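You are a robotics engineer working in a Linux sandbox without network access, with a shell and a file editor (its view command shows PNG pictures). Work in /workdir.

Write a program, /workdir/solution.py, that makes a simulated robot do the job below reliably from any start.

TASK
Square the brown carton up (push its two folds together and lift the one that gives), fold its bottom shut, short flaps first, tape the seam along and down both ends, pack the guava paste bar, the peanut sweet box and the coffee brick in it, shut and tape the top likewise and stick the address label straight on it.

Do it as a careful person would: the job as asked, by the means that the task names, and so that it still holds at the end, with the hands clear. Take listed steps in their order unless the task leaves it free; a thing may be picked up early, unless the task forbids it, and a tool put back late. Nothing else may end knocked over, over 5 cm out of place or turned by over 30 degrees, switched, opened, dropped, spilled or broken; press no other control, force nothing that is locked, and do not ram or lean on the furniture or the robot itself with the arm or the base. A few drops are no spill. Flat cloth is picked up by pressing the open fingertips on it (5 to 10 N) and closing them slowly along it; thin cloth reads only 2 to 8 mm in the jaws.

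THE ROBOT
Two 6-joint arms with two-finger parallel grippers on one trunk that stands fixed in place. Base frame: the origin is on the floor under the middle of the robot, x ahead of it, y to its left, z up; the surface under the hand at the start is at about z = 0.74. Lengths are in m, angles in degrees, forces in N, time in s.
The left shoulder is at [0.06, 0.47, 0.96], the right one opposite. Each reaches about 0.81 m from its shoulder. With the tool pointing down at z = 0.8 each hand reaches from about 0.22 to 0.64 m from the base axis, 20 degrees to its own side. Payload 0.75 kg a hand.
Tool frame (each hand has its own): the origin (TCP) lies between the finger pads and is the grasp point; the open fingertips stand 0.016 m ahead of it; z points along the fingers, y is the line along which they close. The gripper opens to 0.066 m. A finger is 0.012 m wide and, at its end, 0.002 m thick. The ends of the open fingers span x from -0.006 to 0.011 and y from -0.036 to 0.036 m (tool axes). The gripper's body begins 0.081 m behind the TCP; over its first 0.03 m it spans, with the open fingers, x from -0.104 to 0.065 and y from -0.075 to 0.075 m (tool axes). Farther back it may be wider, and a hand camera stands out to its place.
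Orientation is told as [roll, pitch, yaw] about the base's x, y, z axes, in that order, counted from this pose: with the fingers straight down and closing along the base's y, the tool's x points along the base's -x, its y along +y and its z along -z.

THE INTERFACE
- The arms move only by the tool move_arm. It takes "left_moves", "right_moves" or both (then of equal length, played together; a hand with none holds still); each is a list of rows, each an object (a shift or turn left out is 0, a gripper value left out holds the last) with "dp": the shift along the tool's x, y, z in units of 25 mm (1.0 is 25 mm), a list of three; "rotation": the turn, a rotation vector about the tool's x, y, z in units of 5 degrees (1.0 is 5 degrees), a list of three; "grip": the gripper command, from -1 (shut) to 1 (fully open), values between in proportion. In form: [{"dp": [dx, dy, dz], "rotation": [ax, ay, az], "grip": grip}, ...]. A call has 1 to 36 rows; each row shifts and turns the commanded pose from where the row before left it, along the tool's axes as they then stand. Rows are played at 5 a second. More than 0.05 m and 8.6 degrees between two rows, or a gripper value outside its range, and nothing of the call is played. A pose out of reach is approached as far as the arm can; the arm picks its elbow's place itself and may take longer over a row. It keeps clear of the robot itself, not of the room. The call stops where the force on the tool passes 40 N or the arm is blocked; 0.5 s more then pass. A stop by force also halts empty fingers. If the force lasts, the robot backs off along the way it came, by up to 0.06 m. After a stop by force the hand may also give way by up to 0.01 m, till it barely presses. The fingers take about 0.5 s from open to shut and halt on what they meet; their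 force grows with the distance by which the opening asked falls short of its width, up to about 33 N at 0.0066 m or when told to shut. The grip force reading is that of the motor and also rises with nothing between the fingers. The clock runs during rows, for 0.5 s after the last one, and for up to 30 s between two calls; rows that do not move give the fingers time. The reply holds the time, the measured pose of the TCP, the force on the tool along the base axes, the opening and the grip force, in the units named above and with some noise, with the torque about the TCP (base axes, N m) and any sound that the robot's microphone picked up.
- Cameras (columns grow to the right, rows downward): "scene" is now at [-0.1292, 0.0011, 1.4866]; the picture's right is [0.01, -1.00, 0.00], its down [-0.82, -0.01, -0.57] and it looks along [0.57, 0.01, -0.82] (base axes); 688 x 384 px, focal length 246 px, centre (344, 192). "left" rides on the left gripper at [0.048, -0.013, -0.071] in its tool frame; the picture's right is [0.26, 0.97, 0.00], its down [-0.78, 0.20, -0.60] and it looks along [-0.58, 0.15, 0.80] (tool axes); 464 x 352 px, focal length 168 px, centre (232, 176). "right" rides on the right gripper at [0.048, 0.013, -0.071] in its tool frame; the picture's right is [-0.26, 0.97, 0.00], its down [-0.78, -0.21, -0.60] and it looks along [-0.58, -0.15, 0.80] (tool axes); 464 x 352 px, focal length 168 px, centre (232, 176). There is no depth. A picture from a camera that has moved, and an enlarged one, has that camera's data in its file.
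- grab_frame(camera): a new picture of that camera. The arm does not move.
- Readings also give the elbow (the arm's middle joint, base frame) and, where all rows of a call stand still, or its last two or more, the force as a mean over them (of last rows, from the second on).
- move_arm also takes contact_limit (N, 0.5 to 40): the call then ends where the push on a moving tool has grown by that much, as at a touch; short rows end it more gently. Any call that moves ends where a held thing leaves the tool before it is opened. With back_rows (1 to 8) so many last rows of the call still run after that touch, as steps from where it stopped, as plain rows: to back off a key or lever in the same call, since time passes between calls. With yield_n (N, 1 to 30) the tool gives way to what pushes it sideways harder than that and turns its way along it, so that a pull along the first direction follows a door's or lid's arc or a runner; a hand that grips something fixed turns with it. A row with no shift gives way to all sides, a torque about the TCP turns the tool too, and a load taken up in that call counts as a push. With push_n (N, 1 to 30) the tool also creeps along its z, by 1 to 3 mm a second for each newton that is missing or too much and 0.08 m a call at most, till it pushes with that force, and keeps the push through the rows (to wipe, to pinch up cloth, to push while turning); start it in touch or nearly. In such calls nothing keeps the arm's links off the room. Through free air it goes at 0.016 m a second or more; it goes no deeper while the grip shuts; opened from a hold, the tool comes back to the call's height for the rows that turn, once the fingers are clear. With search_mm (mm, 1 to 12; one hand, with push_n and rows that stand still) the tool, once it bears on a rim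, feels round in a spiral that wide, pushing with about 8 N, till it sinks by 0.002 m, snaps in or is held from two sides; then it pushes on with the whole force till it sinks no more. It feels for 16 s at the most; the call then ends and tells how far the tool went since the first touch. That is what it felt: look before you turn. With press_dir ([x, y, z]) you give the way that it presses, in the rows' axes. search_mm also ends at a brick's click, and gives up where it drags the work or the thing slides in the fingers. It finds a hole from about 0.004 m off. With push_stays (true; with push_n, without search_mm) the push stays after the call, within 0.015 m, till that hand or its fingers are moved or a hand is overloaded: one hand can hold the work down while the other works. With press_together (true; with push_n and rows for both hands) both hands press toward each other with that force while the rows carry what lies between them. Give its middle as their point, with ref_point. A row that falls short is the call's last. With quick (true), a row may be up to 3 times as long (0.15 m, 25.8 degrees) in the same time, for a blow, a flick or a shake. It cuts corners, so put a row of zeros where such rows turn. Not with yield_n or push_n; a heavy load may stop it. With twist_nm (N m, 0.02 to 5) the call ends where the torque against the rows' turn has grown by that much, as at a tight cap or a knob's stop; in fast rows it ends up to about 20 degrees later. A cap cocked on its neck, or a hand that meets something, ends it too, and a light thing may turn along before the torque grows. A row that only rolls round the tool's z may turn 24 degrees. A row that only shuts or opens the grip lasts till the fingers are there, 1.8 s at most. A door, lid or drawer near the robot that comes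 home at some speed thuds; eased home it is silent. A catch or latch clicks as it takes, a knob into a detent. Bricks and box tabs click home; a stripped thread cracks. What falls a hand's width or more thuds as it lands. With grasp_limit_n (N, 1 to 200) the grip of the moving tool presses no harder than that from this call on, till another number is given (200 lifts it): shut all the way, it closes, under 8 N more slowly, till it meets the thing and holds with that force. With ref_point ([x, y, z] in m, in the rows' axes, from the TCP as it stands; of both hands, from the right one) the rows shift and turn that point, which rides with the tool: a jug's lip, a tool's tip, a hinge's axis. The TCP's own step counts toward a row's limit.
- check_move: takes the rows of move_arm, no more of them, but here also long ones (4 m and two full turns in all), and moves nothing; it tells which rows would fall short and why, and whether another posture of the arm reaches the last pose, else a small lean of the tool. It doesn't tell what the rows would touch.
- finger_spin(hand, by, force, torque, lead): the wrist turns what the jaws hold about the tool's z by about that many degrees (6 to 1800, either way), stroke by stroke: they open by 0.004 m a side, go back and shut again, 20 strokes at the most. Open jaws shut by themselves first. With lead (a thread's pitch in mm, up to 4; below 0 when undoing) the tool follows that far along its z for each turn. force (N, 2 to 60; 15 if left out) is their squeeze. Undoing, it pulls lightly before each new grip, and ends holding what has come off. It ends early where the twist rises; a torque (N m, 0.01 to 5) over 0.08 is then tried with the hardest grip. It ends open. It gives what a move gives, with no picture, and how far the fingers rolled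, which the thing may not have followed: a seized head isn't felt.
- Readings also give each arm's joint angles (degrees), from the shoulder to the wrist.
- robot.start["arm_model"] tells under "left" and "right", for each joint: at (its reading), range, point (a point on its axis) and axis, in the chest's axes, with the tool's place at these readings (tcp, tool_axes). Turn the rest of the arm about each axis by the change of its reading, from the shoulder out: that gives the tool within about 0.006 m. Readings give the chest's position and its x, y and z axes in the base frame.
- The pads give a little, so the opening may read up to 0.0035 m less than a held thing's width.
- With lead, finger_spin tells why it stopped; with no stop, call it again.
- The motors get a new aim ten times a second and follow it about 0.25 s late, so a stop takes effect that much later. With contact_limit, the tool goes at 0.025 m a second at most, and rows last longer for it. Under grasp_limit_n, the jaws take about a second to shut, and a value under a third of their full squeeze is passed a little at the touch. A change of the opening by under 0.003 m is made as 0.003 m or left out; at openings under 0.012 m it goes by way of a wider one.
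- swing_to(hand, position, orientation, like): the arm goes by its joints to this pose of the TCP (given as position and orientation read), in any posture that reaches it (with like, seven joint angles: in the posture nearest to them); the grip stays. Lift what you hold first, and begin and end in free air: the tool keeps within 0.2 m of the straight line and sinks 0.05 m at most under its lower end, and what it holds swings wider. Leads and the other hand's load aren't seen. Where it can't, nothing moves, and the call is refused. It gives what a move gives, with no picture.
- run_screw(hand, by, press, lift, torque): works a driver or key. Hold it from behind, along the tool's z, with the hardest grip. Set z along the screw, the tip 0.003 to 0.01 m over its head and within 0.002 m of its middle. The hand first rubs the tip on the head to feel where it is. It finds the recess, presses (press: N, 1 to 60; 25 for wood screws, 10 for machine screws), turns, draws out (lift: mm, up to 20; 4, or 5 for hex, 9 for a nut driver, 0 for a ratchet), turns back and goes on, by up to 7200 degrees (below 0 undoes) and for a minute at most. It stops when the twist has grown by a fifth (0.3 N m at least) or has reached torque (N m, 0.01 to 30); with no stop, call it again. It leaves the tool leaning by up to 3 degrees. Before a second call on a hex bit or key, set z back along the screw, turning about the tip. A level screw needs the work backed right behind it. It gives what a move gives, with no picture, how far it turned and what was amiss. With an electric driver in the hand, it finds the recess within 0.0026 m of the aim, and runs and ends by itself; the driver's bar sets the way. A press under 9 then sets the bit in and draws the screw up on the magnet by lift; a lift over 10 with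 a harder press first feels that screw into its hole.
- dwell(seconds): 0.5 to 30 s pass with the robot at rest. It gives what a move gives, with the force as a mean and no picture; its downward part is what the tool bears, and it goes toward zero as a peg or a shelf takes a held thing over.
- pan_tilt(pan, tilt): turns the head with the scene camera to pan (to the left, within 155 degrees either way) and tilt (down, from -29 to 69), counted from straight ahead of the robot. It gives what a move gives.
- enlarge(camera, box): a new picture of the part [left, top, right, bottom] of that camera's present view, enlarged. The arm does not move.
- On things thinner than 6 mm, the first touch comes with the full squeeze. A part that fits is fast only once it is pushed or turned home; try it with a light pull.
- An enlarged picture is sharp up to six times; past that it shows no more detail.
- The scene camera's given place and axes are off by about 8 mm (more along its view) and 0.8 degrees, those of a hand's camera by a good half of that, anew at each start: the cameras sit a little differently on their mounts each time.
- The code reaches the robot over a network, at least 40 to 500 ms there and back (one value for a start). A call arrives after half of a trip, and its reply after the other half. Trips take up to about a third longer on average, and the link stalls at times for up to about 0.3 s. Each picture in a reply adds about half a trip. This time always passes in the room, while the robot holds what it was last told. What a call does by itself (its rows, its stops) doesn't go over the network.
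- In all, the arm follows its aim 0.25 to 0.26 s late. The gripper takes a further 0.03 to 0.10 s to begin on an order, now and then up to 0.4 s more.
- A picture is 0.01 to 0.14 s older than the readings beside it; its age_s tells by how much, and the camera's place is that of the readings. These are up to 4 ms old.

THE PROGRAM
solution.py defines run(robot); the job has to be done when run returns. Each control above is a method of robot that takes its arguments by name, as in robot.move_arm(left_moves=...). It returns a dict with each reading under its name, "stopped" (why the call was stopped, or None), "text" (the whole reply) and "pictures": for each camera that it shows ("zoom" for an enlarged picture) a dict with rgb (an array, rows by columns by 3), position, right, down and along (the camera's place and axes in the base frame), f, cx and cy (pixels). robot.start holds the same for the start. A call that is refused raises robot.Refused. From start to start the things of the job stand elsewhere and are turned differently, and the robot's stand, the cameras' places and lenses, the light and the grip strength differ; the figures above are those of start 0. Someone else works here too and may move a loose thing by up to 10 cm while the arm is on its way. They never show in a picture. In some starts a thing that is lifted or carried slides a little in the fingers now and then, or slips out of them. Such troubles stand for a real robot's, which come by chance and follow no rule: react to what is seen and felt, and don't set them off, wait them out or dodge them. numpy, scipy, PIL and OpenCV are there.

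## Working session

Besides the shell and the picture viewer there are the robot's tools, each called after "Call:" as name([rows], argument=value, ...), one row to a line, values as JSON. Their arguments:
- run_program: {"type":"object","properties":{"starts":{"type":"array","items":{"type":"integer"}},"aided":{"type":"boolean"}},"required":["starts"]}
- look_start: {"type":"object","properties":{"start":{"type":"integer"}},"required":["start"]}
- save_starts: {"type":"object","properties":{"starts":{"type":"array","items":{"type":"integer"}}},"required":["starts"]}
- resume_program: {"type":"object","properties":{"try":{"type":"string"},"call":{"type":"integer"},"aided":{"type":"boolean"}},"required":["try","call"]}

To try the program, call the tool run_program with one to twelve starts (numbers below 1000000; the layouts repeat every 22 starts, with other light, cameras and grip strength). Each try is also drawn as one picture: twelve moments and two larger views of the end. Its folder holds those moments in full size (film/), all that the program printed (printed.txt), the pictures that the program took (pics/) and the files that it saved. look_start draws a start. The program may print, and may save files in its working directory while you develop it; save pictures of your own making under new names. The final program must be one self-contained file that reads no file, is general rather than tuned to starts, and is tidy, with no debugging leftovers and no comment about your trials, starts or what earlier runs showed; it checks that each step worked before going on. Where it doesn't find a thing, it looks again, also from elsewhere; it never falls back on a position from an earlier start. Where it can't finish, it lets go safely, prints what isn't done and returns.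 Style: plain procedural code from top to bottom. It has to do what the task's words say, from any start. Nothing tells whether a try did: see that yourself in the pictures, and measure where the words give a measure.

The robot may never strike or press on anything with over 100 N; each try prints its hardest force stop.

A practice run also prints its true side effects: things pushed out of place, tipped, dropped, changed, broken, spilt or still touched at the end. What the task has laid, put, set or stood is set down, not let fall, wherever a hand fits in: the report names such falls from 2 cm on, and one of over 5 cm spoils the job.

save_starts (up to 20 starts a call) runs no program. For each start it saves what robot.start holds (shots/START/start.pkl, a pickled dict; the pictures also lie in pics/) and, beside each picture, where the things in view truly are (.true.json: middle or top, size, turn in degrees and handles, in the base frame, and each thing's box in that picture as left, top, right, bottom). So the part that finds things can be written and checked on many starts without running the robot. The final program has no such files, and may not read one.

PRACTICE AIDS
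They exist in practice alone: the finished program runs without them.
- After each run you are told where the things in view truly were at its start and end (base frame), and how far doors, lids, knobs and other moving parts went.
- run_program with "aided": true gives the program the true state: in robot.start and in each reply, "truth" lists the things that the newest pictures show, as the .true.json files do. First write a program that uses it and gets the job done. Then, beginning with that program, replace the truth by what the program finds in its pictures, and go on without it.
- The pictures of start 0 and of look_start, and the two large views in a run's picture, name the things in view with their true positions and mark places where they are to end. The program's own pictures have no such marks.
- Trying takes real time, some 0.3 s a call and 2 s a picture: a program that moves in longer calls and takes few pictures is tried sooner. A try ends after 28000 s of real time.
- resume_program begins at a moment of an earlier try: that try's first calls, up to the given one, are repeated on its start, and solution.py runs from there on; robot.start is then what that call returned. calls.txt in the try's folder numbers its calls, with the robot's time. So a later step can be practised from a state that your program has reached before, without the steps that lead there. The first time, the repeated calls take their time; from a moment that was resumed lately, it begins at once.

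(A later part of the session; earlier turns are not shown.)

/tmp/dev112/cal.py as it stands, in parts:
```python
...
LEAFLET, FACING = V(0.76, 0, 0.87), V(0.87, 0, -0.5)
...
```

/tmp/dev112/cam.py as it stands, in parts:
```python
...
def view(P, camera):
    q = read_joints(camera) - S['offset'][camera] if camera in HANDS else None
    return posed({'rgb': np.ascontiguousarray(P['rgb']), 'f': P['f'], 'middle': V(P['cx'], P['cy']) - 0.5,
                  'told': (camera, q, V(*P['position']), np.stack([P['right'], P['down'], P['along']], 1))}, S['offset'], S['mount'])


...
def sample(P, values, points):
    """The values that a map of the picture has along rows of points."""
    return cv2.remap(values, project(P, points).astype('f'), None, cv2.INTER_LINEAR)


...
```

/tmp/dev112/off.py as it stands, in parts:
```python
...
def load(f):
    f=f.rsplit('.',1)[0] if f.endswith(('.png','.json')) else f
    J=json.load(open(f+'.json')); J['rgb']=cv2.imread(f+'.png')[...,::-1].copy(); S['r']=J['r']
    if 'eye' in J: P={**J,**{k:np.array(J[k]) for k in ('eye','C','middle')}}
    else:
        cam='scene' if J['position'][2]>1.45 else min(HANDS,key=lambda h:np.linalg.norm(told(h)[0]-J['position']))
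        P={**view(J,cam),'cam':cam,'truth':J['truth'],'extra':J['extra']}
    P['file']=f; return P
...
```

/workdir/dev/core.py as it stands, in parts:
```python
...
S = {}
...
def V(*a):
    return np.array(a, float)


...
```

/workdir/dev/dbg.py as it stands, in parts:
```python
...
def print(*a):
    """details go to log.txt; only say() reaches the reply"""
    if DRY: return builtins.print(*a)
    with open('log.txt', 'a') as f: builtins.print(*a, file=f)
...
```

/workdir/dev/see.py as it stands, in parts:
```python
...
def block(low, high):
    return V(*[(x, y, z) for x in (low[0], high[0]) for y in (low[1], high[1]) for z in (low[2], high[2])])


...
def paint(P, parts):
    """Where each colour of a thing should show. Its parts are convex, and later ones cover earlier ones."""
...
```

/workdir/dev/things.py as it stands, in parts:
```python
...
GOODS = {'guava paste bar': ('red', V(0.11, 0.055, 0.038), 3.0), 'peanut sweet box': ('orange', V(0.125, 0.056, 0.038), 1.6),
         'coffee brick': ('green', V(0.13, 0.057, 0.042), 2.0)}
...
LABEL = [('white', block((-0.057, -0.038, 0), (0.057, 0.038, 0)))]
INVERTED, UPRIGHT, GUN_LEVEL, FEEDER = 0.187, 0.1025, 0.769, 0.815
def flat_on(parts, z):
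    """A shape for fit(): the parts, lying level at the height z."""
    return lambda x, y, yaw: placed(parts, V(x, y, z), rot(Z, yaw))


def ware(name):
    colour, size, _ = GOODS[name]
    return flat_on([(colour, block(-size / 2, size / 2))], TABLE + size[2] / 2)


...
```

```bash
cd /workdir/dev; cat sq.py turn.py flap.py
```

```text
# ---------------------------------------------------------------- squaring

MIDDLE, FLAT = V(0.42, 0.0, TABLE), 2


def both(value):
    return dict.fromkeys(HANDS, value)


def outline(parts):
    """Points along the edges of a thing, as seen from above."""
    hulls = [cv2.convexHull(points[:, :2].astype('f'))[:, 0] for _, points in parts]
    return np.concatenate([np.linspace(hull, np.roll(hull, 1, 0), 1 + 48 // len(hull)).reshape(-1, 2) for hull in hulls])


def room(x, others):
    """How far other things are from the flat carton, and how far from the fingers that will square it."""
    points = (others - x[:2]) @ rot(Z, x[2])[:2, :2]
    def gap(low, high):
        d = np.maximum(low - points, points - high)
        return (np.linalg.norm(np.maximum(d, 0), axis=1) + np.minimum(d.max(1), 0)).min()
    return gap(V(-0.135, -0.293), V(0.135, 0.123)), min(gap(V(-0.022, 0), V(0.022, 0.17)), gap(V(-0.055, -0.325), V(0.075, 0)))


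def best_place(x, others):
    """The nearest place to which the flat carton can be slid so that the fingers have room and the arms reach well."""
    def merit(goal):
        brushes = min(room(x + (goal - x) * t, others)[0] for t in (0.5, 1)) - min(room(x, others)[0], 0.005)
        return (min(room(goal, others)[1], 0.008) + 2 * min(brushes, 0) - 0.001 * max(abs(goal[2]) - 10, 0)
                - 0.03 * np.linalg.norm((goal - x) * (1, 1, 0.003)) - 0.003 * np.any(goal != x))
    return max([x] + [V(a, x[1] + b, yaw) for a in np.arange(0.375, max(x[0], 0.39), 0.015)
                      for b in np.arange(-0.06, 0.061, 0.01) for yaw in (-10, -5, 0, 5, 10)], key=merit)


def slide_flat(start, goal):
    """Slide the flat carton with the fingertips on it."""
    def hands(x, z):
        return {h: poke(V(*x[:2], TABLE + z) + v * along(x[2] + 90), -SIDE[h] * 50, 20) for h, v in zip(HANDS, (0.08, -0.23))}
    down = {'push_n': 5, 'press_dir': list(aim(0, 20).T @ -Z)}
    for h in HANDS:
        swing(h, hands(start, 0.15)[h])
    move(**hands(start, 0.06), grips=both(-1))
    stays(tube, start, 0.9, trust=400)
    move(**hands(start, 0.04), speed=0.05)
    learn(*HANDS)
    move(**hands(start, 0.014), speed=0.04, hold=6, **down); sh('onflat',*HANDS,a=True)
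    drag = {h: 2 * unit(hands(goal, 0)[h][0] - hands(start, 0)[h][0]) for h in HANDS}
    move(**hands(start + 0.15 * (goal - start), 0.014), speed=0.03, push=drag, **down)
    move(**hands(goal, 0.014), speed=0.04, hold=2, **down); sh('slid',*HANDS,a=True)
    move(**hands(goal, 0.05), speed=0.05, push=both(0 * Z))
    withdraw()


def stop_pose(c, yaw, tilt, out=0.0, up=0.0):
    """The left hand's shut fingers against the left fold of the lying carton."""
    u = along(yaw)
    return tip(c + (0.124 + out) * along(yaw + 90) + (0.002 + up) * Z, frame(rot(u, -tilt) @ -Z, u))


def hook_pose(c, yaw, angle, out=0.0, up=0.0):
    """The right hand's open jaws at the right fold, when that is raised by the angle."""
    u, v = along(yaw), along(yaw + 90)
    roll, tilt, lean, under = (np.interp(angle, (0, 14, 55, 90), k) for k in (
        (-75, -75, 0, 0), (20, 20, 28, 28), (-5, -5, 10, 15), (0.012, 0.012, 0.028, 0.031)))
    R = rot(Z, yaw + roll) @ rot(X, tilt) @ DOWN @ rot(Y, -lean)
    fold = c - 0.12 * v + 0.0035 * Z + 0.17 * rot(u, -angle) @ -v
    inward = np.interp(angle, (14, 55, 65, 90, 125), (-0.005, 0.014, 0.01, -0.0035, -0.024))
    return tip(fold + (0.0035 - under + up) * Z + (inward - out) * v + 0.034 * R[:, 1], R)


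def find_lying():
    """The middle and turn of the lying carton, and how far it is open."""
    return find('carton', tube, [(yaw, angle) for yaw in range(-45, 46, 15) for angle in (2, 30, 60, 90)], 0, 0.9)


def make_room(x):
    """Slide the flat carton to where there is room to square it."""
    others = outline(flat_on(GUN, 0)(*find_gun()) + [part for name in GOODS for part in ware(name)(*find_ware(name))])
    for _ in range(2):
        goal = best_place(x[:3], others); tell('room', x, room(x, others), goal, room(goal, others))
        if np.linalg.norm((goal - x[:3]) * (1, 1, 0.002)) > 0.008:
            slide_flat(x[:3], goal)
            x = find_lying()
    return x


def land_at_folds(x, angle):
    """Set the left hand on the table behind the left fold, and the right one beside the right fold."""
    c, yaw, out = V(*x[:2], TABLE), x[2], 0.01 + 0.0005 * angle
    swing('left', stop_pose(c, yaw, 10, 0.012, 0.15))
    swing('right', hook_pose(c, yaw, angle, out, 0.15 - 0.001 * angle))
    move(stop_pose(c, yaw, 10, 0.012, 0.07), hook_pose(c, yaw, angle, out, 0.07), grips={'left': -1, 'right': 1})
    stays(tube, x, 0.9, trust=400)
    for out in (out, out + 0.008):
        move(stop_pose(c, yaw, 10, 0.012, 0.022), hook_pose(c, yaw, angle, out, 0.022 if angle == FLAT else 0.004), speed=0.05)
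        learn(*HANDS)
        move(stop_pose(c, yaw, 15, 0.012, 0.004), hook_pose(c, yaw, angle, out, 0.004) if angle == FLAT else None, speed=0.04, push_n=4, hold=5); sh('table',*HANDS); snap('table',c-0.08*Y)
        if angle != FLAT or lag('right')[2] > -0.002:
            return


def open_up(x):
    """Push the folds together and lift the right one, till the walls stand upright in the middle of the table."""
    def squeeze(f, left, right):
        return {'left': -f * along(yaw + 90) - left * Z, 'right': f * along(yaw + 90) - right * Z}
    def span():
        (p, R), (q, Q) = now('left'), now('right')
        return np.linalg.norm(p + TIP * R[:, 2] - q - Q @ V(0, -0.034, TIP))
    start = c, yaw = V(*x[:2], TABLE), x[2]
    first = x[3] if x[3] >= 12 else FLAT
    land_at_folds(x, first)
    if first == FLAT:
        move(stop_pose(c, yaw, 27, 0, 0.004), hook_pose(c, yaw, FLAT, 0, 0.004), speed=0.02, push_n=4, push=squeeze(4, 0, 0), hold=2)
        move(stop_pose(c, yaw, 27, 0, 0.004), hook_pose(c, yaw, FLAT, 0, 0.004), push=squeeze(18, 2, 0), hold=4); sh('squeezed',*HANDS,a=True)
    flat, angles = span(), (7, 14, 24, 30, 36, 41, 46, 51, 57, 64, 72)
    for angle in [a for a in angles if a > min(first, 70)]:
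        f, t = np.interp(angle, (14, 24, 36, 46, 72), (18, 14, 10.5, 8.5, 7.5)), np.interp(angle, (24, 50, 72), (0, 0.3, 1))
        c, yaw = start[0] + t * (MIDDLE - start[0]), start[1] * (1 - t)
        up = np.interp(angle, (36, 62), (0, 0.03))
        f = min(f, 0.058 / give('right', along(yaw + 90))) if angle > 7 else f
        move(stop_pose(c, yaw, 27 + 25 * t, 0.002 * t - up / np.tan(np.radians(angle)), 0.004 + up), hook_pose(c, yaw, angle, 0, 0.004),
             speed=0.04, turn=15, push=squeeze(f, 2 - 2 * t, 0)); tell(angle, round(1000*flat), round(1000*(flat-span())), T.get('left wall',{}).get('now'), lag('left')*1000, lag('right')*1000)
        if first == FLAT and angle == 36 and not 0.008 < flat - span() < 0.045:
            move([stop_pose(c, yaw, 27, 0, 0.004)], [hook_pose(c, yaw, a, 0, 0.004) for a in (24, 14, 4)], speed=0.07, push=squeeze(4, 0, 0))
            move(stop_pose(c, yaw, 15, 0.012, 0.01), hook_pose(c, yaw, FLAT, 0.01, 0.01), speed=0.04, push=both(0 * Z))
            raise Trouble('the carton does not open')
    for f in (5, 7, 9, 11):
        move(stop_pose(c, yaw, 55, 0.002, 0.034), hook_pose(c, yaw, 90), speed=0.06, push=squeeze(f, 0, 2)); sh('upright%d'%f,*HANDS,a=True)
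        if (lag('right') - lag('left')) @ Y < 0:
            break
    go('right', S['goal']['right'], push_n=13, press_dir=list(S['goal']['right'][1].T @ -Z), hold=7); sh('press',*HANDS,a=True)
    require(abs(lag('right')[2]) < 0.02, "the carton's corner is not between the fingers")
    go('left', [stop_pose(c, yaw, 55, 0.02, 0.04), stop_pose(c, yaw, 50, 0.04, 0.09), stop_pose(c, yaw, 40, 0.15, 0.15)], push=0 * Z)


def overbend():
    """With the right hand on the carton's upper corner, lean the walls so far over that they spring back to square."""
    def leaning(angle, tilt=8):
        R = rot(X, tilt) @ DOWN @ rot(Y, -20)
        return tip(finger + 0.17 * (rot(X, -angle) @ -Y - Z) - 0.034 * R[:, 1], R)
    p, R = now('right')
    finger = p + R @ V(0, 0.034, TIP)
    settle('right', -13 * Z)
    go('right', [leaning(95, 18), leaning(104)], push_n=12, speed=0.04)
    settle('right', -11 * Z)
    go('right', [leaning(a) for a in (111, 118, 125, 132)], speed=0.05, push=-3 * Z, hold=30); sh('over','right',a=True)
    go('right', [leaning(a) for a in (115, 105, 95)], speed=0.05, push=0 * Z)
    shift('right', V(0, -0.02, 0.06))
    shift('right', V(0, -0.15, 0.03))


def square():
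    x = find_lying()
    if x[3] < 75:
        open_up(make_room(x) if x[3] < 12 else x)
        overbend()
        withdraw()
        x = find_lying(); sh('square',a=True)
    require(75 <= x[3] < 108, 'the carton does not stay square')
    return x


# ---------------------------------------------------------------- standing the carton up, moving it and turning it over

SQUARE_ON, TAPING, LABELLING = V(0.42, 0.0, 0), V(0.41, -0.04, 63), V(0.44, -0.04, 68)


def tip_up(x):
    """Take the lying carton between level hands and stand it on its top flaps."""
    def hands(t, gap, reach=0.1235):
        pitch, yaw = 90 * t, x[2] * (1 - t)
        a, v = np.radians(pitch), along(yaw + 90)
        middle = c + t * (MIDDLE - c) + (0.136 * np.sin(a) + 0.0885 * np.cos(a) + gap) * Z
        point, up = middle + rot(v, pitch) @ (0.04 * Z) + 0.0022 * (x[3] - 90) * v, -rot(v, pitch - 45) @ Z
        return {h: tip(point + SIDE[h] * reach * v, frame(-SIDE[h] * v, np.cross(-SIDE[h] * v, up))) for h in HANDS}
    def clamped(*way, **options):
        move(**{h: [hands(*w)[h] for w in way] for h in HANDS}, push_n=10, press_together=True,
             push={h: -10 * SIDE[h] * along(x[2] * (1 - way[-1][0]) + 90) for h in HANDS}, **options); sh('clamp',*HANDS,a=True)
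        require(0.26 < np.linalg.norm(now('left')[0] - now('right')[0]) < 0.295, 'the carton is not between the hands')
    c = V(*x[:2], TABLE)
    for h in HANDS:
        swing(h, hands(0, 0.17, 0.22)[h], V(0, 0, 0, SIDE[h] * 80, 0, 0))
    move(**hands(0, 0.03, 0.165), grips=both(0.8))
    stays(tube, x, 0.8, trust=400)
    move(**hands(0, 0, 0.145), speed=0.05, hold=1)
    learn(*HANDS)
    move(**hands(0, 0, 0.128), speed=0.04, hold=1)
    clamped((0, 0), speed=0.005, hold=8)
    clamped((0, 0.025), speed=0.04)
    clamped(*[(k / 6, 0.025) for k in range(1, 7)], speed=0.06, turn=25); snap('stand')
    clamped((1, -0.002), speed=0.03, hold=2)
    for h in HANDS:
        settle(h, -10 * SIDE[h] * Y)
    move(**{h: back(now(h), 0.015) for h in HANDS}, push=both(0 * Z), speed=0.02)
    move(**hands(1, 0.1, 0.26))
    S.update(carton=SQUARE_ON, rim=INVERTED, short=0, near=0, far=0)


def stand():
    if 'carton' not in S:
        tip_up(square())
    find_carton()


def cage(x, diagonal, out):
    """Both hands' open jaws round opposite corners of the carton; on diagonal 1 the left hand has the farther one."""
    poses = {}
    for h in HANDS:
        n, e = diagonal * SIDE[h] * along(x[2]), SIDE[h] * along(x[2] + 90)
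        tilt, ease = (56, 0.2) if diagonal == SIDE[h] else (46, 0.3)
        azimuth = heading(-n - e) + 18 * diagonal - ease * x[2]
        corner, across = V(*x[:2], TABLE + 0.082) + (0.0885 + out) * n + (0.1235 + out) * e, along(azimuth + 90)
        poses[h] = poke(corner - 0.033 * (abs(across @ n) * n + abs(across @ e) * e), azimuth, tilt)
    return poses


def drawn_back(poses, d):
    return {h: back(pose, d) for h, pose in poses.items()}


def stands_at(goal):
    m, yaw = find_carton()
    return np.linalg.norm((goal - m)[:2]) < 0.018 and abs(goal[2] - yaw) < 6


def carry(goal):
    """Slide and turn the standing carton to the goal, unless it is there. Returns its middle and turn."""
    def spare(diagonal):
        return min(margin(h, pose) for d in (0, 0.1) for h, pose in drawn_back(cage(start, diagonal, 0.01), d).items())
    for _ in range(5):
        if stands_at(goal):
            return carton_place()
        start = S['carton']
        diagonal = 1 if spare(1) > min(spare(-1), -3) else -1
        end = goal if diagonal > 0 else V(0.405, 0, 6)
        for h, pose in drawn_back(cage(start, diagonal, 0.01), 0.1).items():
            swing(h, pose)
        move(**drawn_back(cage(start, diagonal, 0.01), 0.06), grips=both(1))
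        carton_stays()
        move(**cage(start, diagonal, 0.01), speed=0.05)
        learn(*HANDS)
        move(**{h: [cage(x, diagonal, 0.004)[h] for x in np.linspace(start, end, 7)] for h in HANDS}, speed=0.06, hold=1)
        S['carton'] = end
        arrive(*HANDS); sh('carried',*HANDS,a=True)
        move(**drawn_back(cage(end, diagonal, 0.01), 0.04))
        withdraw()
    raise Trouble('the carton does not go where it should')


def flip():
    """Turn the taped carton over about its diagonal, with open jaws wedged on two opposite corners."""
    def hands(middle, height, diagonal, turn, slant, out=0.0):
        poses = {}
        for h, roll in (('left', turn - 18), ('right', 180 - turn)):
            R = aim(diagonal + 90 * (1 + SIDE[h]), 90, roll) @ rot(Y, slant * np.sign(np.cos(np.radians(roll))))
            poses[h] = tip(middle + height * Z + SIDE[h] * (0.1226 + out) * along(diagonal), R)
        return poses
    def carried(*way, **options):
        move(**{h: [hands(*w)[h] for w in way] for h in HANDS}, push={h: -8.5 * SIDE[h] * along(way[-1][2]) for h in HANDS}, **options); sh('flip',*HANDS,a=True)
        require(abs((lag('left') - lag('right')) @ along(way[-1][2])) < 0.04, 'the carton is not between the hands')
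    m, yaw = carry(TAPING)
    ready = hands(m, 0.105, yaw + 60, 0, 38, 0.012)
    for h, near in (('left', np.zeros(6)), ('right', V(0, 0, 0, 55, 0, 60))):
        swing(h, back(ready[h], 0.13), near)
    move(**drawn_back(ready, 0.05), grips=both(1), speed=0.1)
    carton_stays()
    move(**ready, speed=0.04)
    learn(*HANDS)
    move(**hands(m, 0.105, yaw + 60, 0, 38, 0.003), speed=0.03)
    carried((m, 0.105, yaw + 60, 0, 38), hold=8); snap('caged')
    carried((m, 0.14, yaw + 60, 0, 34), speed=0.04)
    carried((MIDDLE, 0.2, 112, 0, 0), speed=0.06, turn=25)
    carried(*[(MIDDLE, 0.2, 112, a, 0) for a in range(30, 181, 30)], turn=30); snap('flipped')
    carried((MIDDLE, 0.12, 120, 180, 34), speed=0.06, turn=25)
    carried((MIDDLE, 0.08, 120, 180, 38), speed=0.03, hold=2)
    move(**hands(MIDDLE, 0.08, 120, 180, 38, 0.012), push=both(0 * Z), speed=0.01)
    withdraw()
    S.update(carton=SQUARE_ON, rim=UPRIGHT, short=0, near=0, far=0)
    find_carton()


# ---------------------------------------------------------------- flaps

def fold_short():
    """Fold both short flaps in at once, so far that they stay down."""
    def hands(angle, lift=0.0):
        a = np.radians(angle)
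        e, z = 0.122 - 0.048 * np.sin(a) + 0.005 * np.cos(a), rim - 0.003 + 0.048 * np.cos(a) + 0.005 * np.sin(a) + lift
        return {h: poke(m + aside[h] * X + SIDE[h] * e * t + z * Z, yaw - SIDE[h] * 90, np.interp(angle, (0, 90, 135), (55, 38, 26))) for h in HANDS}
    def way(*angles):
        return {h: [hands(a)[h] for a in angles] for h in HANDS}
    (m, yaw), rim = carry(SQUARE_ON), S['rim']
    t, aside = along(yaw + 90), both(-0.004)
    for h, pose in hands(-40, 0.03).items():
        swing(h, back(pose, 0.08))
    move(**hands(-40, 0.03), grips=both(-1), grasp_limit_n=200)
    carton_stays()
    move(**hands(-18), speed=0.05)
    learn(*HANDS)
    move(**way(0, 15, 30, 45, 60), speed=0.06, push={h: -3 * SIDE[h] * t - 2 * Z for h in HANDS})
    for f in (5, 7, 9):
        move(**way(75, 90, 105), speed=0.06, push=both(-5 * Z))
        move(**way(120), speed=0.05, push={h: 2 * SIDE[h] * t - 5 * Z for h in HANDS})
        move(**way(138), speed=0.05, push={h: f * (0.7 * SIDE[h] * t - Z) for h in HANDS}, hold=4); sh('short',*HANDS,a=True)
        caught = [h for h in HANDS if lag(h)[2] < -0.013]
        if not caught or f == 9:
            break
        for h in caught:
            aside[h] += np.clip(lag(h)[0], -0.006, 0.006)
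        move(**way(120, 100, 75), speed=0.08, push=both(-2 * Z))
    wait(6)
    folded = all(abs(lag(h)[2]) < 0.016 for h in HANDS)
    move(**way(120, 100, 80), speed=0.08, push=both(0 * Z))
    move(**drawn_back(S['goal'], 0.07)); sh('shorts',a=True)
    withdraw()
    S['short'] = 80
    require(folded, 'the short flaps do not go down')


def start_long():
    """Pinch the near long flap at both ends, and bend it over the short flaps, which the inner fingers hold down."""
    def hands(lean, inset=0.083, up=0.0):
        turn = rot(along(yaw + 90), lean)
        return {h: tip(m - 0.0867 * along(yaw) + SIDE[h] * inset * along(yaw + 90) + S['rim'] * Z + up * turn @ Z,
                       turn @ aim(yaw - SIDE[h] * 90, 45)) for h in HANDS}
    m, yaw = carry(SQUARE_ON)
    for h, pose in hands(0, 0.21, 0.12).items():
        swing(h, pose, V(0, 0, 0, -60 * SIDE[h], 0, 0))
    move(**hands(0, 0.15, 0.06), grips=both(0.3))
    carton_stays()
    move(**hands(0, 0.092, 0.025), speed=0.06)
    learn(*HANDS)
    move(**hands(0, 0.085, 0.016), grips=both(-0.65), speed=0.03, hold=2)
    move(**hands(0, 0.083, -0.001), speed=0.03, push=both(-4 * Z))
    move(**hands(0, 0.083, -0.001), grips=both(-1), hold=3); sh('pinch',*HANDS,a=True)
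    pinched = all(0.0012 < width(h) < 0.01 for h in HANDS)
    if pinched:
        move(**hands(40), turn=20)
        move(**hands(58), turn=20, push=both(0 * Z)); sh('leant',*HANDS,a=True)
        wait(5)
        move(**hands(27, 0.083, 0.003), turn=25)
        S.update(short=85, near=26)
    move(**hands(27 * pinched, 0.086, 0.008), grips=both(-0.2), speed=0.02, hold=3, push=both(0 * Z))
    move(**hands(27 * pinched, 0.11, 0.03), speed=0.05)
    move(**hands(27 * pinched, 0.19, 0.075), speed=0.1); sh('started',a=True)
    withdraw()
    require(pinched, 'the long flap is not between the fingers')


def fold_long():
    """Fold both long flaps in at once, pushing as hard as it takes. Over the goods the short flaps stay high, so the near one leads."""
    def turn(h, angle):
        return rot(along(yaw + 90), -SIDE[h] * np.interp(angle, (0, 60, 90), (S['far' if h == 'left' else 'near'] * 0.8, 60, 90)))
    def inward(h, angle):
        return turn(h, angle) @ (-SIDE[h] * along(yaw))
    def hands(angle, out=0.0):
        return {h: poke(m + SIDE[h] * 0.087 * along(yaw) + S['rim'] * Z + np.interp(angle, (45, 90), (0.073, 0.062)) * turn(h, angle) @ Z
                        - (0.005 + out) * inward(h, angle), azimuth, 55) for h, azimuth in zip(HANDS, (-100, 88))}
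    def folds(angle):
        nonlocal f
        for _ in range(4):
            move(**hands(angle), speed=0.03, hold=1, push={h: f * inward(h, angle) for h in HANDS}); sh('fold%d f%.0f'%(angle,f),*HANDS,a=True)
            short = sum(lag(h) @ inward(h, angle) for h in HANDS)
            f = np.clip(f + np.clip(short / sum(give(h, inward(h, angle)) for h in HANDS), -3, 4), 3, 20)
            if short < 0.012:
                return True
    if S.pop('jammed', False):
        fold_short()
    if S['rim'] == UPRIGHT and S['near'] < 20:
        start_long()
    (m, yaw), f = carry(TAPING), 4
    for h, pose in drawn_back(hands(0, 0.05), 0.08).items():
        swing(h, pose)
    move(**hands(0, 0.04), grips=both(-1))
    carton_stays()
    move(**hands(0, 0.013), speed=0.05)
    learn(*HANDS)
    S['jammed'] = True
    require(all(folds(angle) for angle in (12, 22, 30, 38)), 'the long flaps jam on the short ones')
    S['jammed'] = False
    require(all(folds(angle) for angle in (48, 60, 75)), 'the long flaps are stuck')
    move(**hands(90), speed=0.03, push=both(-max(f, 10) * Z), hold=30); sh('fold90',*HANDS,a=True)
    folded = all(-0.018 < lag(h)[2] < 0.007 for h in HANDS)
    move(**{h: [hands(a, 0.003)[h] for a in (75, 60, 45, 30)] for h in HANDS}, speed=0.06, push=both(0 * Z))
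    withdraw(); sh('longs',a=True)
    require(folded, 'a long flap got away from its finger')
    S.update(near=52, far=52)
```

Call:
save_starts(starts=[41,44,45,46,47,48,49,50,51,52,53,54,55,56,57,58,59,60,61,62])

```text
shots/41: start.pkl, pics/000_scene.true.json, pics/000_right.true.json, pics/000_left.true.json
shots/44: start.pkl, pics/000_scene.true.json, pics/000_right.true.json, pics/000_left.true.json
shots/45: start.pkl, pics/000_scene.true.json, pics/000_right.true.json, pics/000_left.true.json
shots/46: start.pkl, pics/000_scene.true.json, pics/000_right.true.json, pics/000_left.true.json
shots/47: start.pkl, pics/000_scene.true.json, pics/000_right.true.json, pics/000_left.true.json
shots/48: start.pkl, pics/000_scene.true.json, pics/000_right.true.json, pics/000_left.true.json
shots/49: start.pkl, pics/000_scene.true.json, pics/000_right.true.json, pics/000_left.true.json
shots/50: start.pkl, pics/000_scene.true.json, pics/000_right.true.json, pics/000_left.true.json
shots/51: start.pkl, pics/000_scene.true.json, pics/000_right.true.json, pics/000_left.true.json
shots/52: start.pkl, pics/000_scene.true.json, pics/000_right.true.json, pics/000_left.true.json
shots/53: start.pkl, pics/000_scene.true.json, pics/000_right.true.json, pics/000_left.true.json
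shots/54: start.pkl, pics/000_scene.true.json, pics/000_right.true.json, pics/000_left.true.json
shots/55: start.pkl, pics/000_scene.true.json, pics/000_right.true.json, pics/000_left.true.json
shots/56: start.pkl, pics/000_scene.true.json, pics/000_right.true.json, pics/000_left.true.json
shots/57: start.pkl, pics/000_scene.true.json, pics/000_right.true.json, pics/000_left.true.json
shots/58: start.pkl, pics/000_scene.true.json, pics/000_right.true.json, pics/000_left.true.json
shots/59: start.pkl, pics/000_scene.true.json, pics/000_right.true.json, pics/000_left.true.json
shots/60: start.pkl, pics/000_scene.true.json, pics/000_right.true.json, pics/000_left.true.json
shots/61: start.pkl, pics/000_scene.true.json, pics/000_right.true.json, pics/000_left.true.json
shots/62: start.pkl, pics/000_scene.true.json, pics/000_right.true.json, pics/000_left.true.json
```

```bash
cd /workdir; ls shots | tr '\n' ' '; ls shots/41 shots/41/pics; ls | head -20; ls -d */ | tail -5; cat dev/off.py dev/mont.py dev/res.sh dev/lg.sh
```

```text
0 1 10 11 12 13 14 15 16 17 18 19 2 20 21 3 4 41 44 45 46 47 48 49 5 50 51 52 53 54 55 56 57 58 59 6 60 61 62 7 8 9 shots/41:
pics
start.pkl

shots/41/pics:
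000_left.json
000_left.png
000_left.true.json
000_right.json
000_right.png
000_right.true.json
000_scene.json
000_scene.png
000_scene.true.json
__pycache__
dev
pics
runs
shots
solution.py
start0
dev/
pics/
runs/
shots/
start0/
# offline helpers
import json,glob,sys,time,pickle,os
for f in ('core','cam','see','cal','things'): exec(open(f'/workdir/dev/{f}.py').read())
np.set_printoptions(precision=2,suppress=True,linewidth=200)
def reset(): S.update(offset={h: np.zeros(6) for h in HANDS}, mount={c: np.zeros(6) for c in HANDS + ('scene',)})
reset()
def load(f):
    f=f.rsplit('.',1)[0] if f.endswith(('.png','.json')) else f
    J=json.load(open(f+'.json')); J['rgb']=cv2.imread(f+'.png')[...,::-1].copy(); S['r']=J['r']
    if 'eye' in J: P={**J,**{k:np.array(J[k]) for k in ('eye','C','middle')}}
    else:
        cam='scene' if J['position'][2]>1.45 else min(HANDS,key=lambda h:np.linalg.norm(told(h)[0]-J['position']))
        P={**view(J,cam),'cam':cam,'truth':J['truth'],'extra':J['extra']}
    P['file']=f; return P
def show(ims,cols=3,out='/tmp/m.png'):
    ims=[np.dstack([i]*3) if i.ndim==2 else i for i in ims]; H=max(i.shape[0] for i in ims); W=max(i.shape[1] for i in ims)
    M=np.zeros((H*((len(ims)+cols-1)//cols),W*cols,3),np.uint8)
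    for k,i in enumerate(ims): M[k//cols*H:k//cols*H+i.shape[0],k%cols*W:k%cols*W+i.shape[1]]=i
    cv2.imwrite(out,M[...,::-1])
def overlay(P,parts):
    im=P['rgb'].copy()
    for m in paint(P,parts).values(): cv2.drawContours(im,cv2.findContours(m,cv2.RETR_LIST,cv2.CHAIN_APPROX_NONE)[0],-1,(0,255,0),1)
    return im
import sys
from PIL import Image, ImageDraw
def mont(files, out, cols=2, w=None):
    ims=[Image.open(f).convert('RGB') for f in files]
    if w: ims=[im.resize((w,int(im.height*w/im.width)),Image.LANCZOS) for im in ims]
    W=max(i.width for i in ims); H=max(i.height for i in ims)
    M=Image.new('RGB',(W*min(cols,len(ims)),H*((len(ims)+cols-1)//cols)))
    for k,(im,f) in enumerate(zip(ims,files)):
        ImageDraw.Draw(im).text((3,3),f.split('/')[-1],fill=(255,255,0))
        M.paste(im,((k%cols)*W,(k//cols)*H))
    M.save(out)
if __name__=='__main__':
    mont(sys.argv[4:], sys.argv[1], int(sys.argv[2]), int(sys.argv[3]) or None)
#!/bin/bash
# res.sh 'python body' run:start:step ... : build a solution that resumes at the beginning of those steps
cd /workdir/dev; body="$1"; shift
python3 - "$body" "$@" > e_res.py <<'P'
import sys,re
print('RES=[')
for a in sys.argv[2:]:
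    run,start,step=a.split(':'); log=open(f'../runs/{run}_start{start}/log.txt').read()
    cal=re.findall(r'CAL (.*)',log)[-1]; m=re.findall(r'STEP %s #(\d+) (\d+)s[^\[\n]*(\[.*\])?'%step,log)[0]
    print('(%s,%s,%r,%s),'%(m[1],step,cal,m[2])); print(f'{run}_start{start} call {m[0]} ({m[1]} s)',file=sys.stderr)
print(''']
def main(robot):
    t,step,cal,c=min(RES,key=lambda r:abs(r[0]-S['r']['clock'])); recall(cal); print('sightings CAL',cal); S['calls']=int(CALL) if 'CALL' in globals() else 0
    S.update(zip(('carton','rim','short','near','far','gun place'),[np.array(v) if isinstance(v,list) else v for v in c]))''')
print('    '+sys.argv[1].replace('\n','\n    '))
P
./mk.sh $EXTRA e_res.py
#!/bin/bash
# lg.sh run start first [last]: log of these steps, without the routine sightings
awk -v a="$3" -v b="${4:-99}" '/^STEP/{k=$2} k>=a&&k<=b' /workdir/runs/$1_start$2/log.txt | grep -v '^sightings' | grep -vE 'seen.*moved \[ *-?[0-3] +-?[0-3] +-?[0-2]( +-?[0-2])?\] vis (0.[6-9]|1).*col (0.9|1)' | sed 's/  */ /g' | cut -c1-${W:-170}
```

```bash
cd /workdir; python3 dev/mont.py /tmp/m.png 4 460 $(for s in 41 44 45 46 47 48 49 50 51 52 53 54 55 56 57 58 59 60 61 62; do echo shots/$s/pics/000_scene.png; done); python3 -c "
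import json; print(json.dumps(json.load(open('shots/41/pics/000_scene.true.json')))[:3500])"
```

```text
{"time_s": 0.0, "things": [{"name": "brown carton", "centre": [0.484, 0.077, 0.742], "size": [0.24, 0.101, 0.004], "yaw": -90.0, "tilt": 0, "foot_top_z": [0.74, 0.743]}, {"name": "guava paste bar", "centre": [0.407, 0.328, 0.759], "size": [0.11, 0.055, 0.038], "yaw": 85.0, "tilt": 0, "foot_top_z": [0.74, 0.778], "box": [254, 186, 289, 208]}, {"name": "brown carton inside", "top": [0.439, 0.077, 0.828], "size": [0.228, 0.158], "yaw": -90.0}, {"name": "peanut sweet box", "centre": [0.533, 0.393, 0.759], "size": [0.125, 0.056, 0.038], "yaw": 80.0, "tilt": 0, "foot_top_z": [0.74, 0.778], "box": [247, 160, 283, 182]}, {"name": "coffee brick", "centre": [0.669, 0.314, 0.761], "size": [0.13, 0.057, 0.042], "yaw": 0.0, "tilt": 0, "foot_top_z": [0.74, 0.782], "box": [281, 135, 303, 163]}, {"name": "address label", "centre": [0.608, -0.496, 0.815], "size": [0.076, 0.114, 0.0], "yaw": -87.0, "tilt": 0, "foot_top_z": [0.814, 0.816], "box": [486, 159, 504, 175]}, {"name": "brown carton back bottom flap", "centre": [0.39, -0.093, 0.752], "handles": [[0.356, -0.132, 0.752]], "moves": "turns", "axis": [0.0, -1.0, 0.0], "pivot": [0.434, -0.093, 0.752], "now": 0.0, "shut_open": [90.0, 0.0], "box": [354, 199, 422, 225]}, {"name": "brown carton back wall", "centre": [0.484, -0.093, 0.752], "moves": "turns", "axis": [-1.0, 0.0, 0.0], "pivot": [0.485, -0.213, 0.75], "now": 178.0, "shut_open": [90.0, 0.0], "box": [354, 178, 421, 205]}, {"name": "brown carton front bottom flap", "centre": [0.39, 0.077, 0.742], "handles": [[0.355, 0.116, 0.742]], "moves": "turns", "axis": [0.0, 1.0, 0.0], "pivot": [0.433, 0.077, 0.742], "now": 0.0, "shut_open": [90.0, 0.0], "box": [305, 200, 372, 222]}, {"name":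 "brown carton left bottom flap", "centre": [0.394, 0.112, 0.749], "handles": [[0.359, 0.084, 0.75]], "moves": "turns", "axis": [0.0, -1.0, 0.03], "pivot": [0.437, 0.112, 0.749], "now": 0.0, "shut_open": [90.0, 0.0], "box": [306, 195, 354, 218]}, {"name": "brown carton left wall", "centre": [0.484, 0.112, 0.749], "moves": "turns", "axis": [-1.0, 0.0, 0.0], "pivot": [0.484, 0.027, 0.75], "now": 2.0, "shut_open": [90.0, 0.0], "box": [309, 177, 357, 198]}, {"name": "brown carton back top flap", "centre": [0.578, -0.093, 0.752], "handles": [[0.613, -0.093, 0.752]], "moves": "turns", "axis": [0.0, 1.0, 0.0], "pivot": [0.535, -0.093, 0.752], "now": 0.0, "shut_open": [90.0, 0.0], "box": [357, 163, 418, 183]}, {"name": "brown carton front top flap", "centre": [0.578, 0.077, 0.742], "handles": [[0.612, 0.077, 0.742]], "moves": "turns", "axis": [0.0, -1.0, 0.0], "pivot": [0.534, 0.077, 0.742], "now": 0.0, "shut_open": [90.0, 0.0]}, {"name": "brown carton left top flap", "centre": [0.574, 0.112, 0.749], "handles": [[0.608, 0.112, 0.749]], "moves": "turns", "axis": [0.0, 1.0, -0.03], "pivot": [0.53, 0.112, 0.749], "now": 0.0, "shut_open": [90.0, 0.0], "box": [315, 162, 357, 179]}, {"name": "red tape gun", "centre": [0.514, -0.317, 0.769], "size": [0.307, 0.125, 0.058], "yaw": 12.0, "tilt": 0, "foot_top_z": [0.74, 0.798], "handles": [[0.427, -0.354, 0.769]], "box": [427, 152, 475, 223]}]}
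```

View /tmp/m.png

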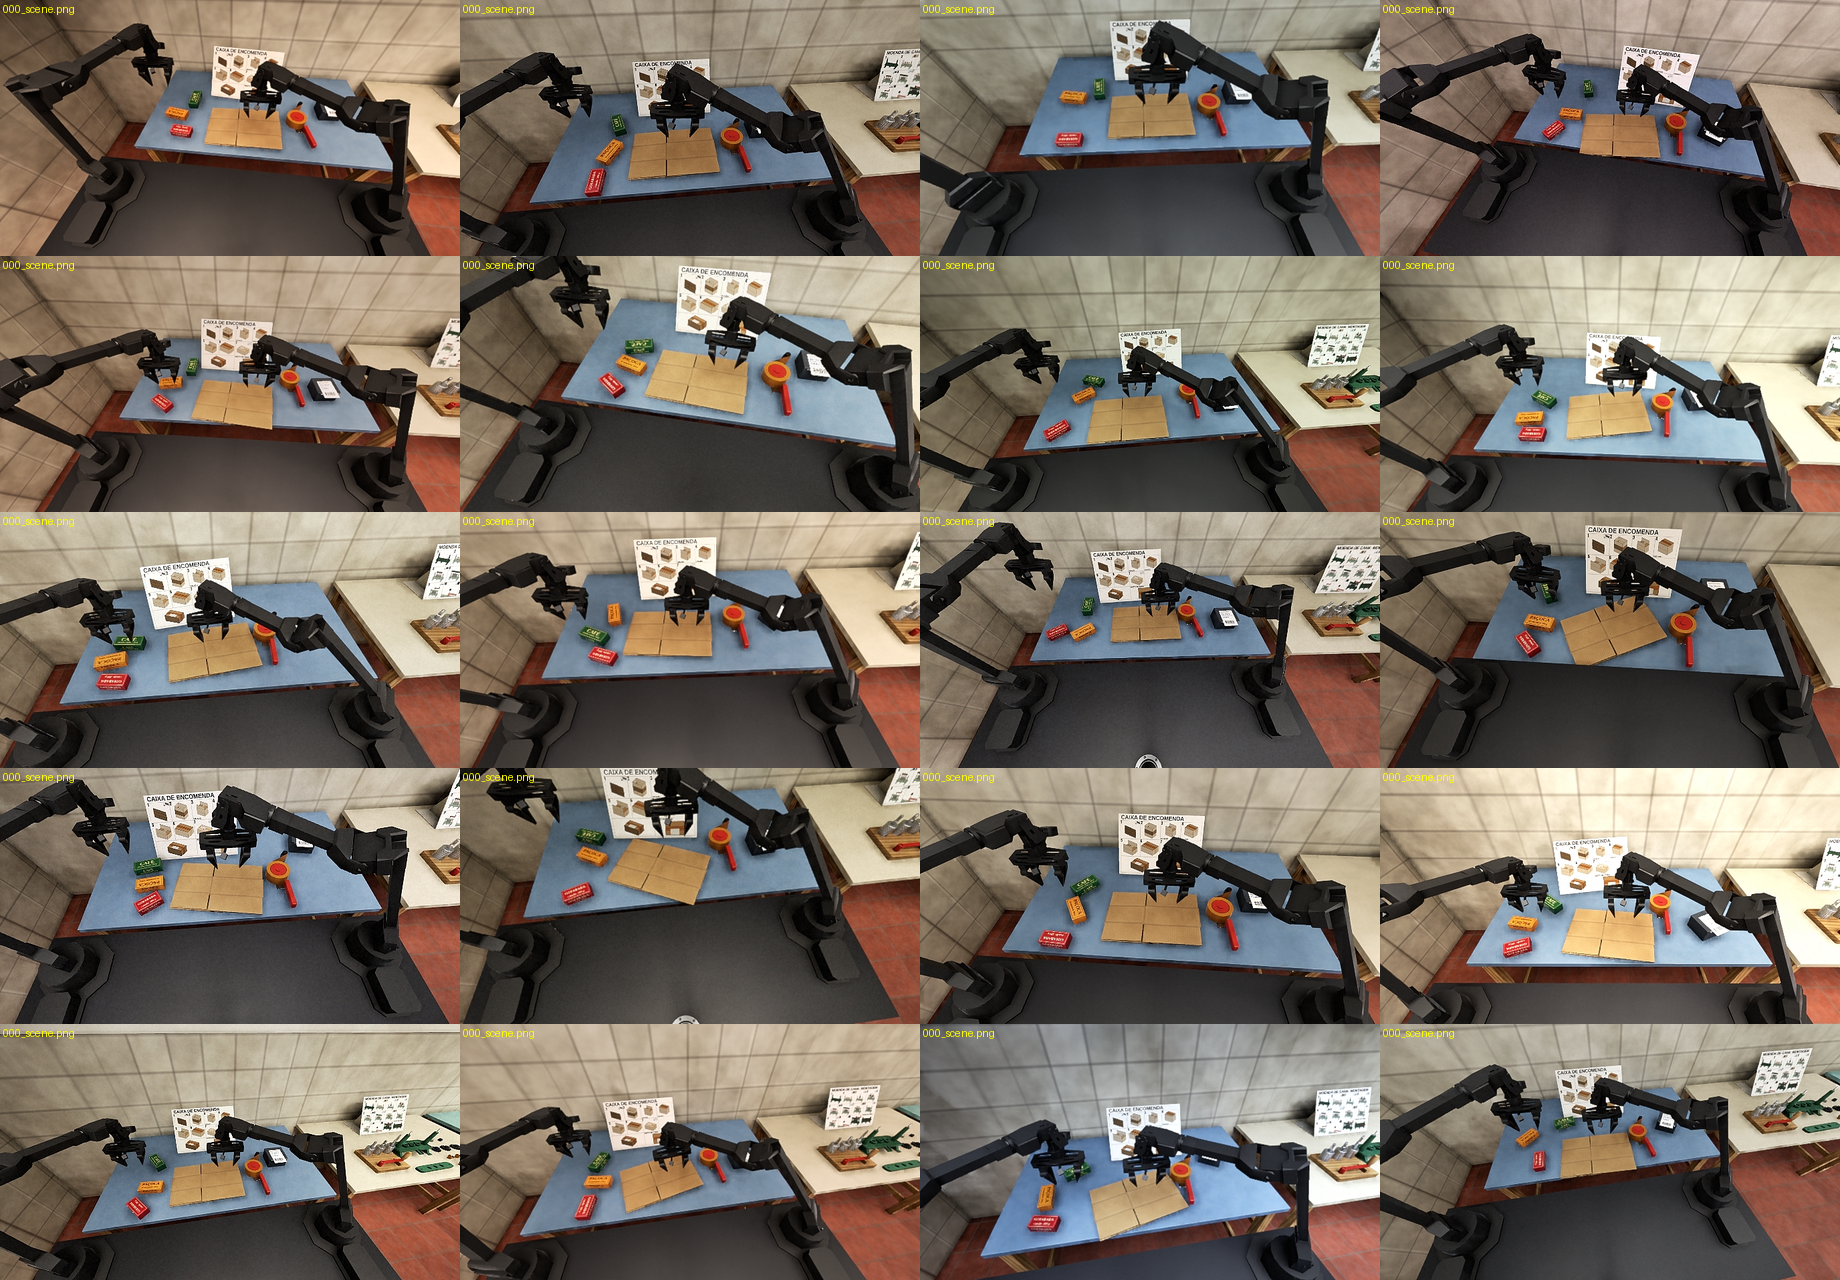

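```bash
cd /workdir/dev; cat > k70.py <<'E'
exec(open('/workdir/dev/off.py').read())
def hsv(c): return cv2.cvtColor(np.float32([[c]])/255,cv2.COLOR_RGB2HSV)[0,0]
rows=[]
for s in sorted(map(int,os.listdir('../shots'))):
    st=pickle.load(open(f'../shots/{s}/start.pkl','rb')); S['r']=st; P=view(st['pictures']['scene'],'scene')
    T={t['name']:t for t in json.load(open(f'../shots/{s}/pics/000_scene.true.json'))['things']}
    im=P['rgb'].astype('f')
    pts=V(*[LEAFLET+y*Y+u*V(0.5,0,0.87) for y in np.linspace(-.15,.15,40) for u in np.linspace(-0.1,0.1,30)])
    px=sample(P,im,pts[None])[0]; b=px.min(1); white=np.median(px[b>=np.percentile(b,80)],0)
    def col(parts,f=lambda v:v.max(1)>60):
        m=list(paint(P,parts).values())[0]; m=cv2.erode(m,np.ones((3,3))); v=im[m>0]; v=v[f(v)] if len(v) else v
        return np.median(v,0) if len(v)>15 else V(np.nan,np.nan,np.nan)
    o={}
    c=T['brown carton']; o['carton']=col(flat_on([('a',block((-.1,-.1,0),(.1,.1,0)))],.748)(c['centre'][0],c['centre'][1]-0.08,0))
    for n in GOODS:
        o[n]=col(ware(n)(*T[n]['centre'][:2],T[n]['yaw']),lambda v:v.max(1)>35) if n in T else V(np.nan,np.nan,np.nan)
    o['label']=col(flat_on(LABEL,FEEDER)(*T['address label']['centre'][:2],T['address label']['yaw']+90),lambda v:v.min(1)>140) if 'address label' in T else V(np.nan,np.nan,np.nan)
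    g=white.mean()/white
    rows.append((s,white,o,g))
    print(s,white.round(),' | '.join('%3.0f %.2f>%3.0f %.2f'%(*hsv(v)[:2],*hsv(v*g)[:2]) for v in o.values()))
E
python3 k70.py 2>&1 | grep -v Warn
```

```text
Traceback (most recent call last):
  File "/workdir/dev/k70.py", line 14, in <module>
    c=T['brown carton']; o['carton']=col(flat_on([('a',block((-.1,-.1,0),(.1,.1,0)))],.748)(c['centre'][0],c['centre'][1]-0.08,0))
      ~^^^^^^^^^^^^^^^^
KeyError: 'brown carton'
```

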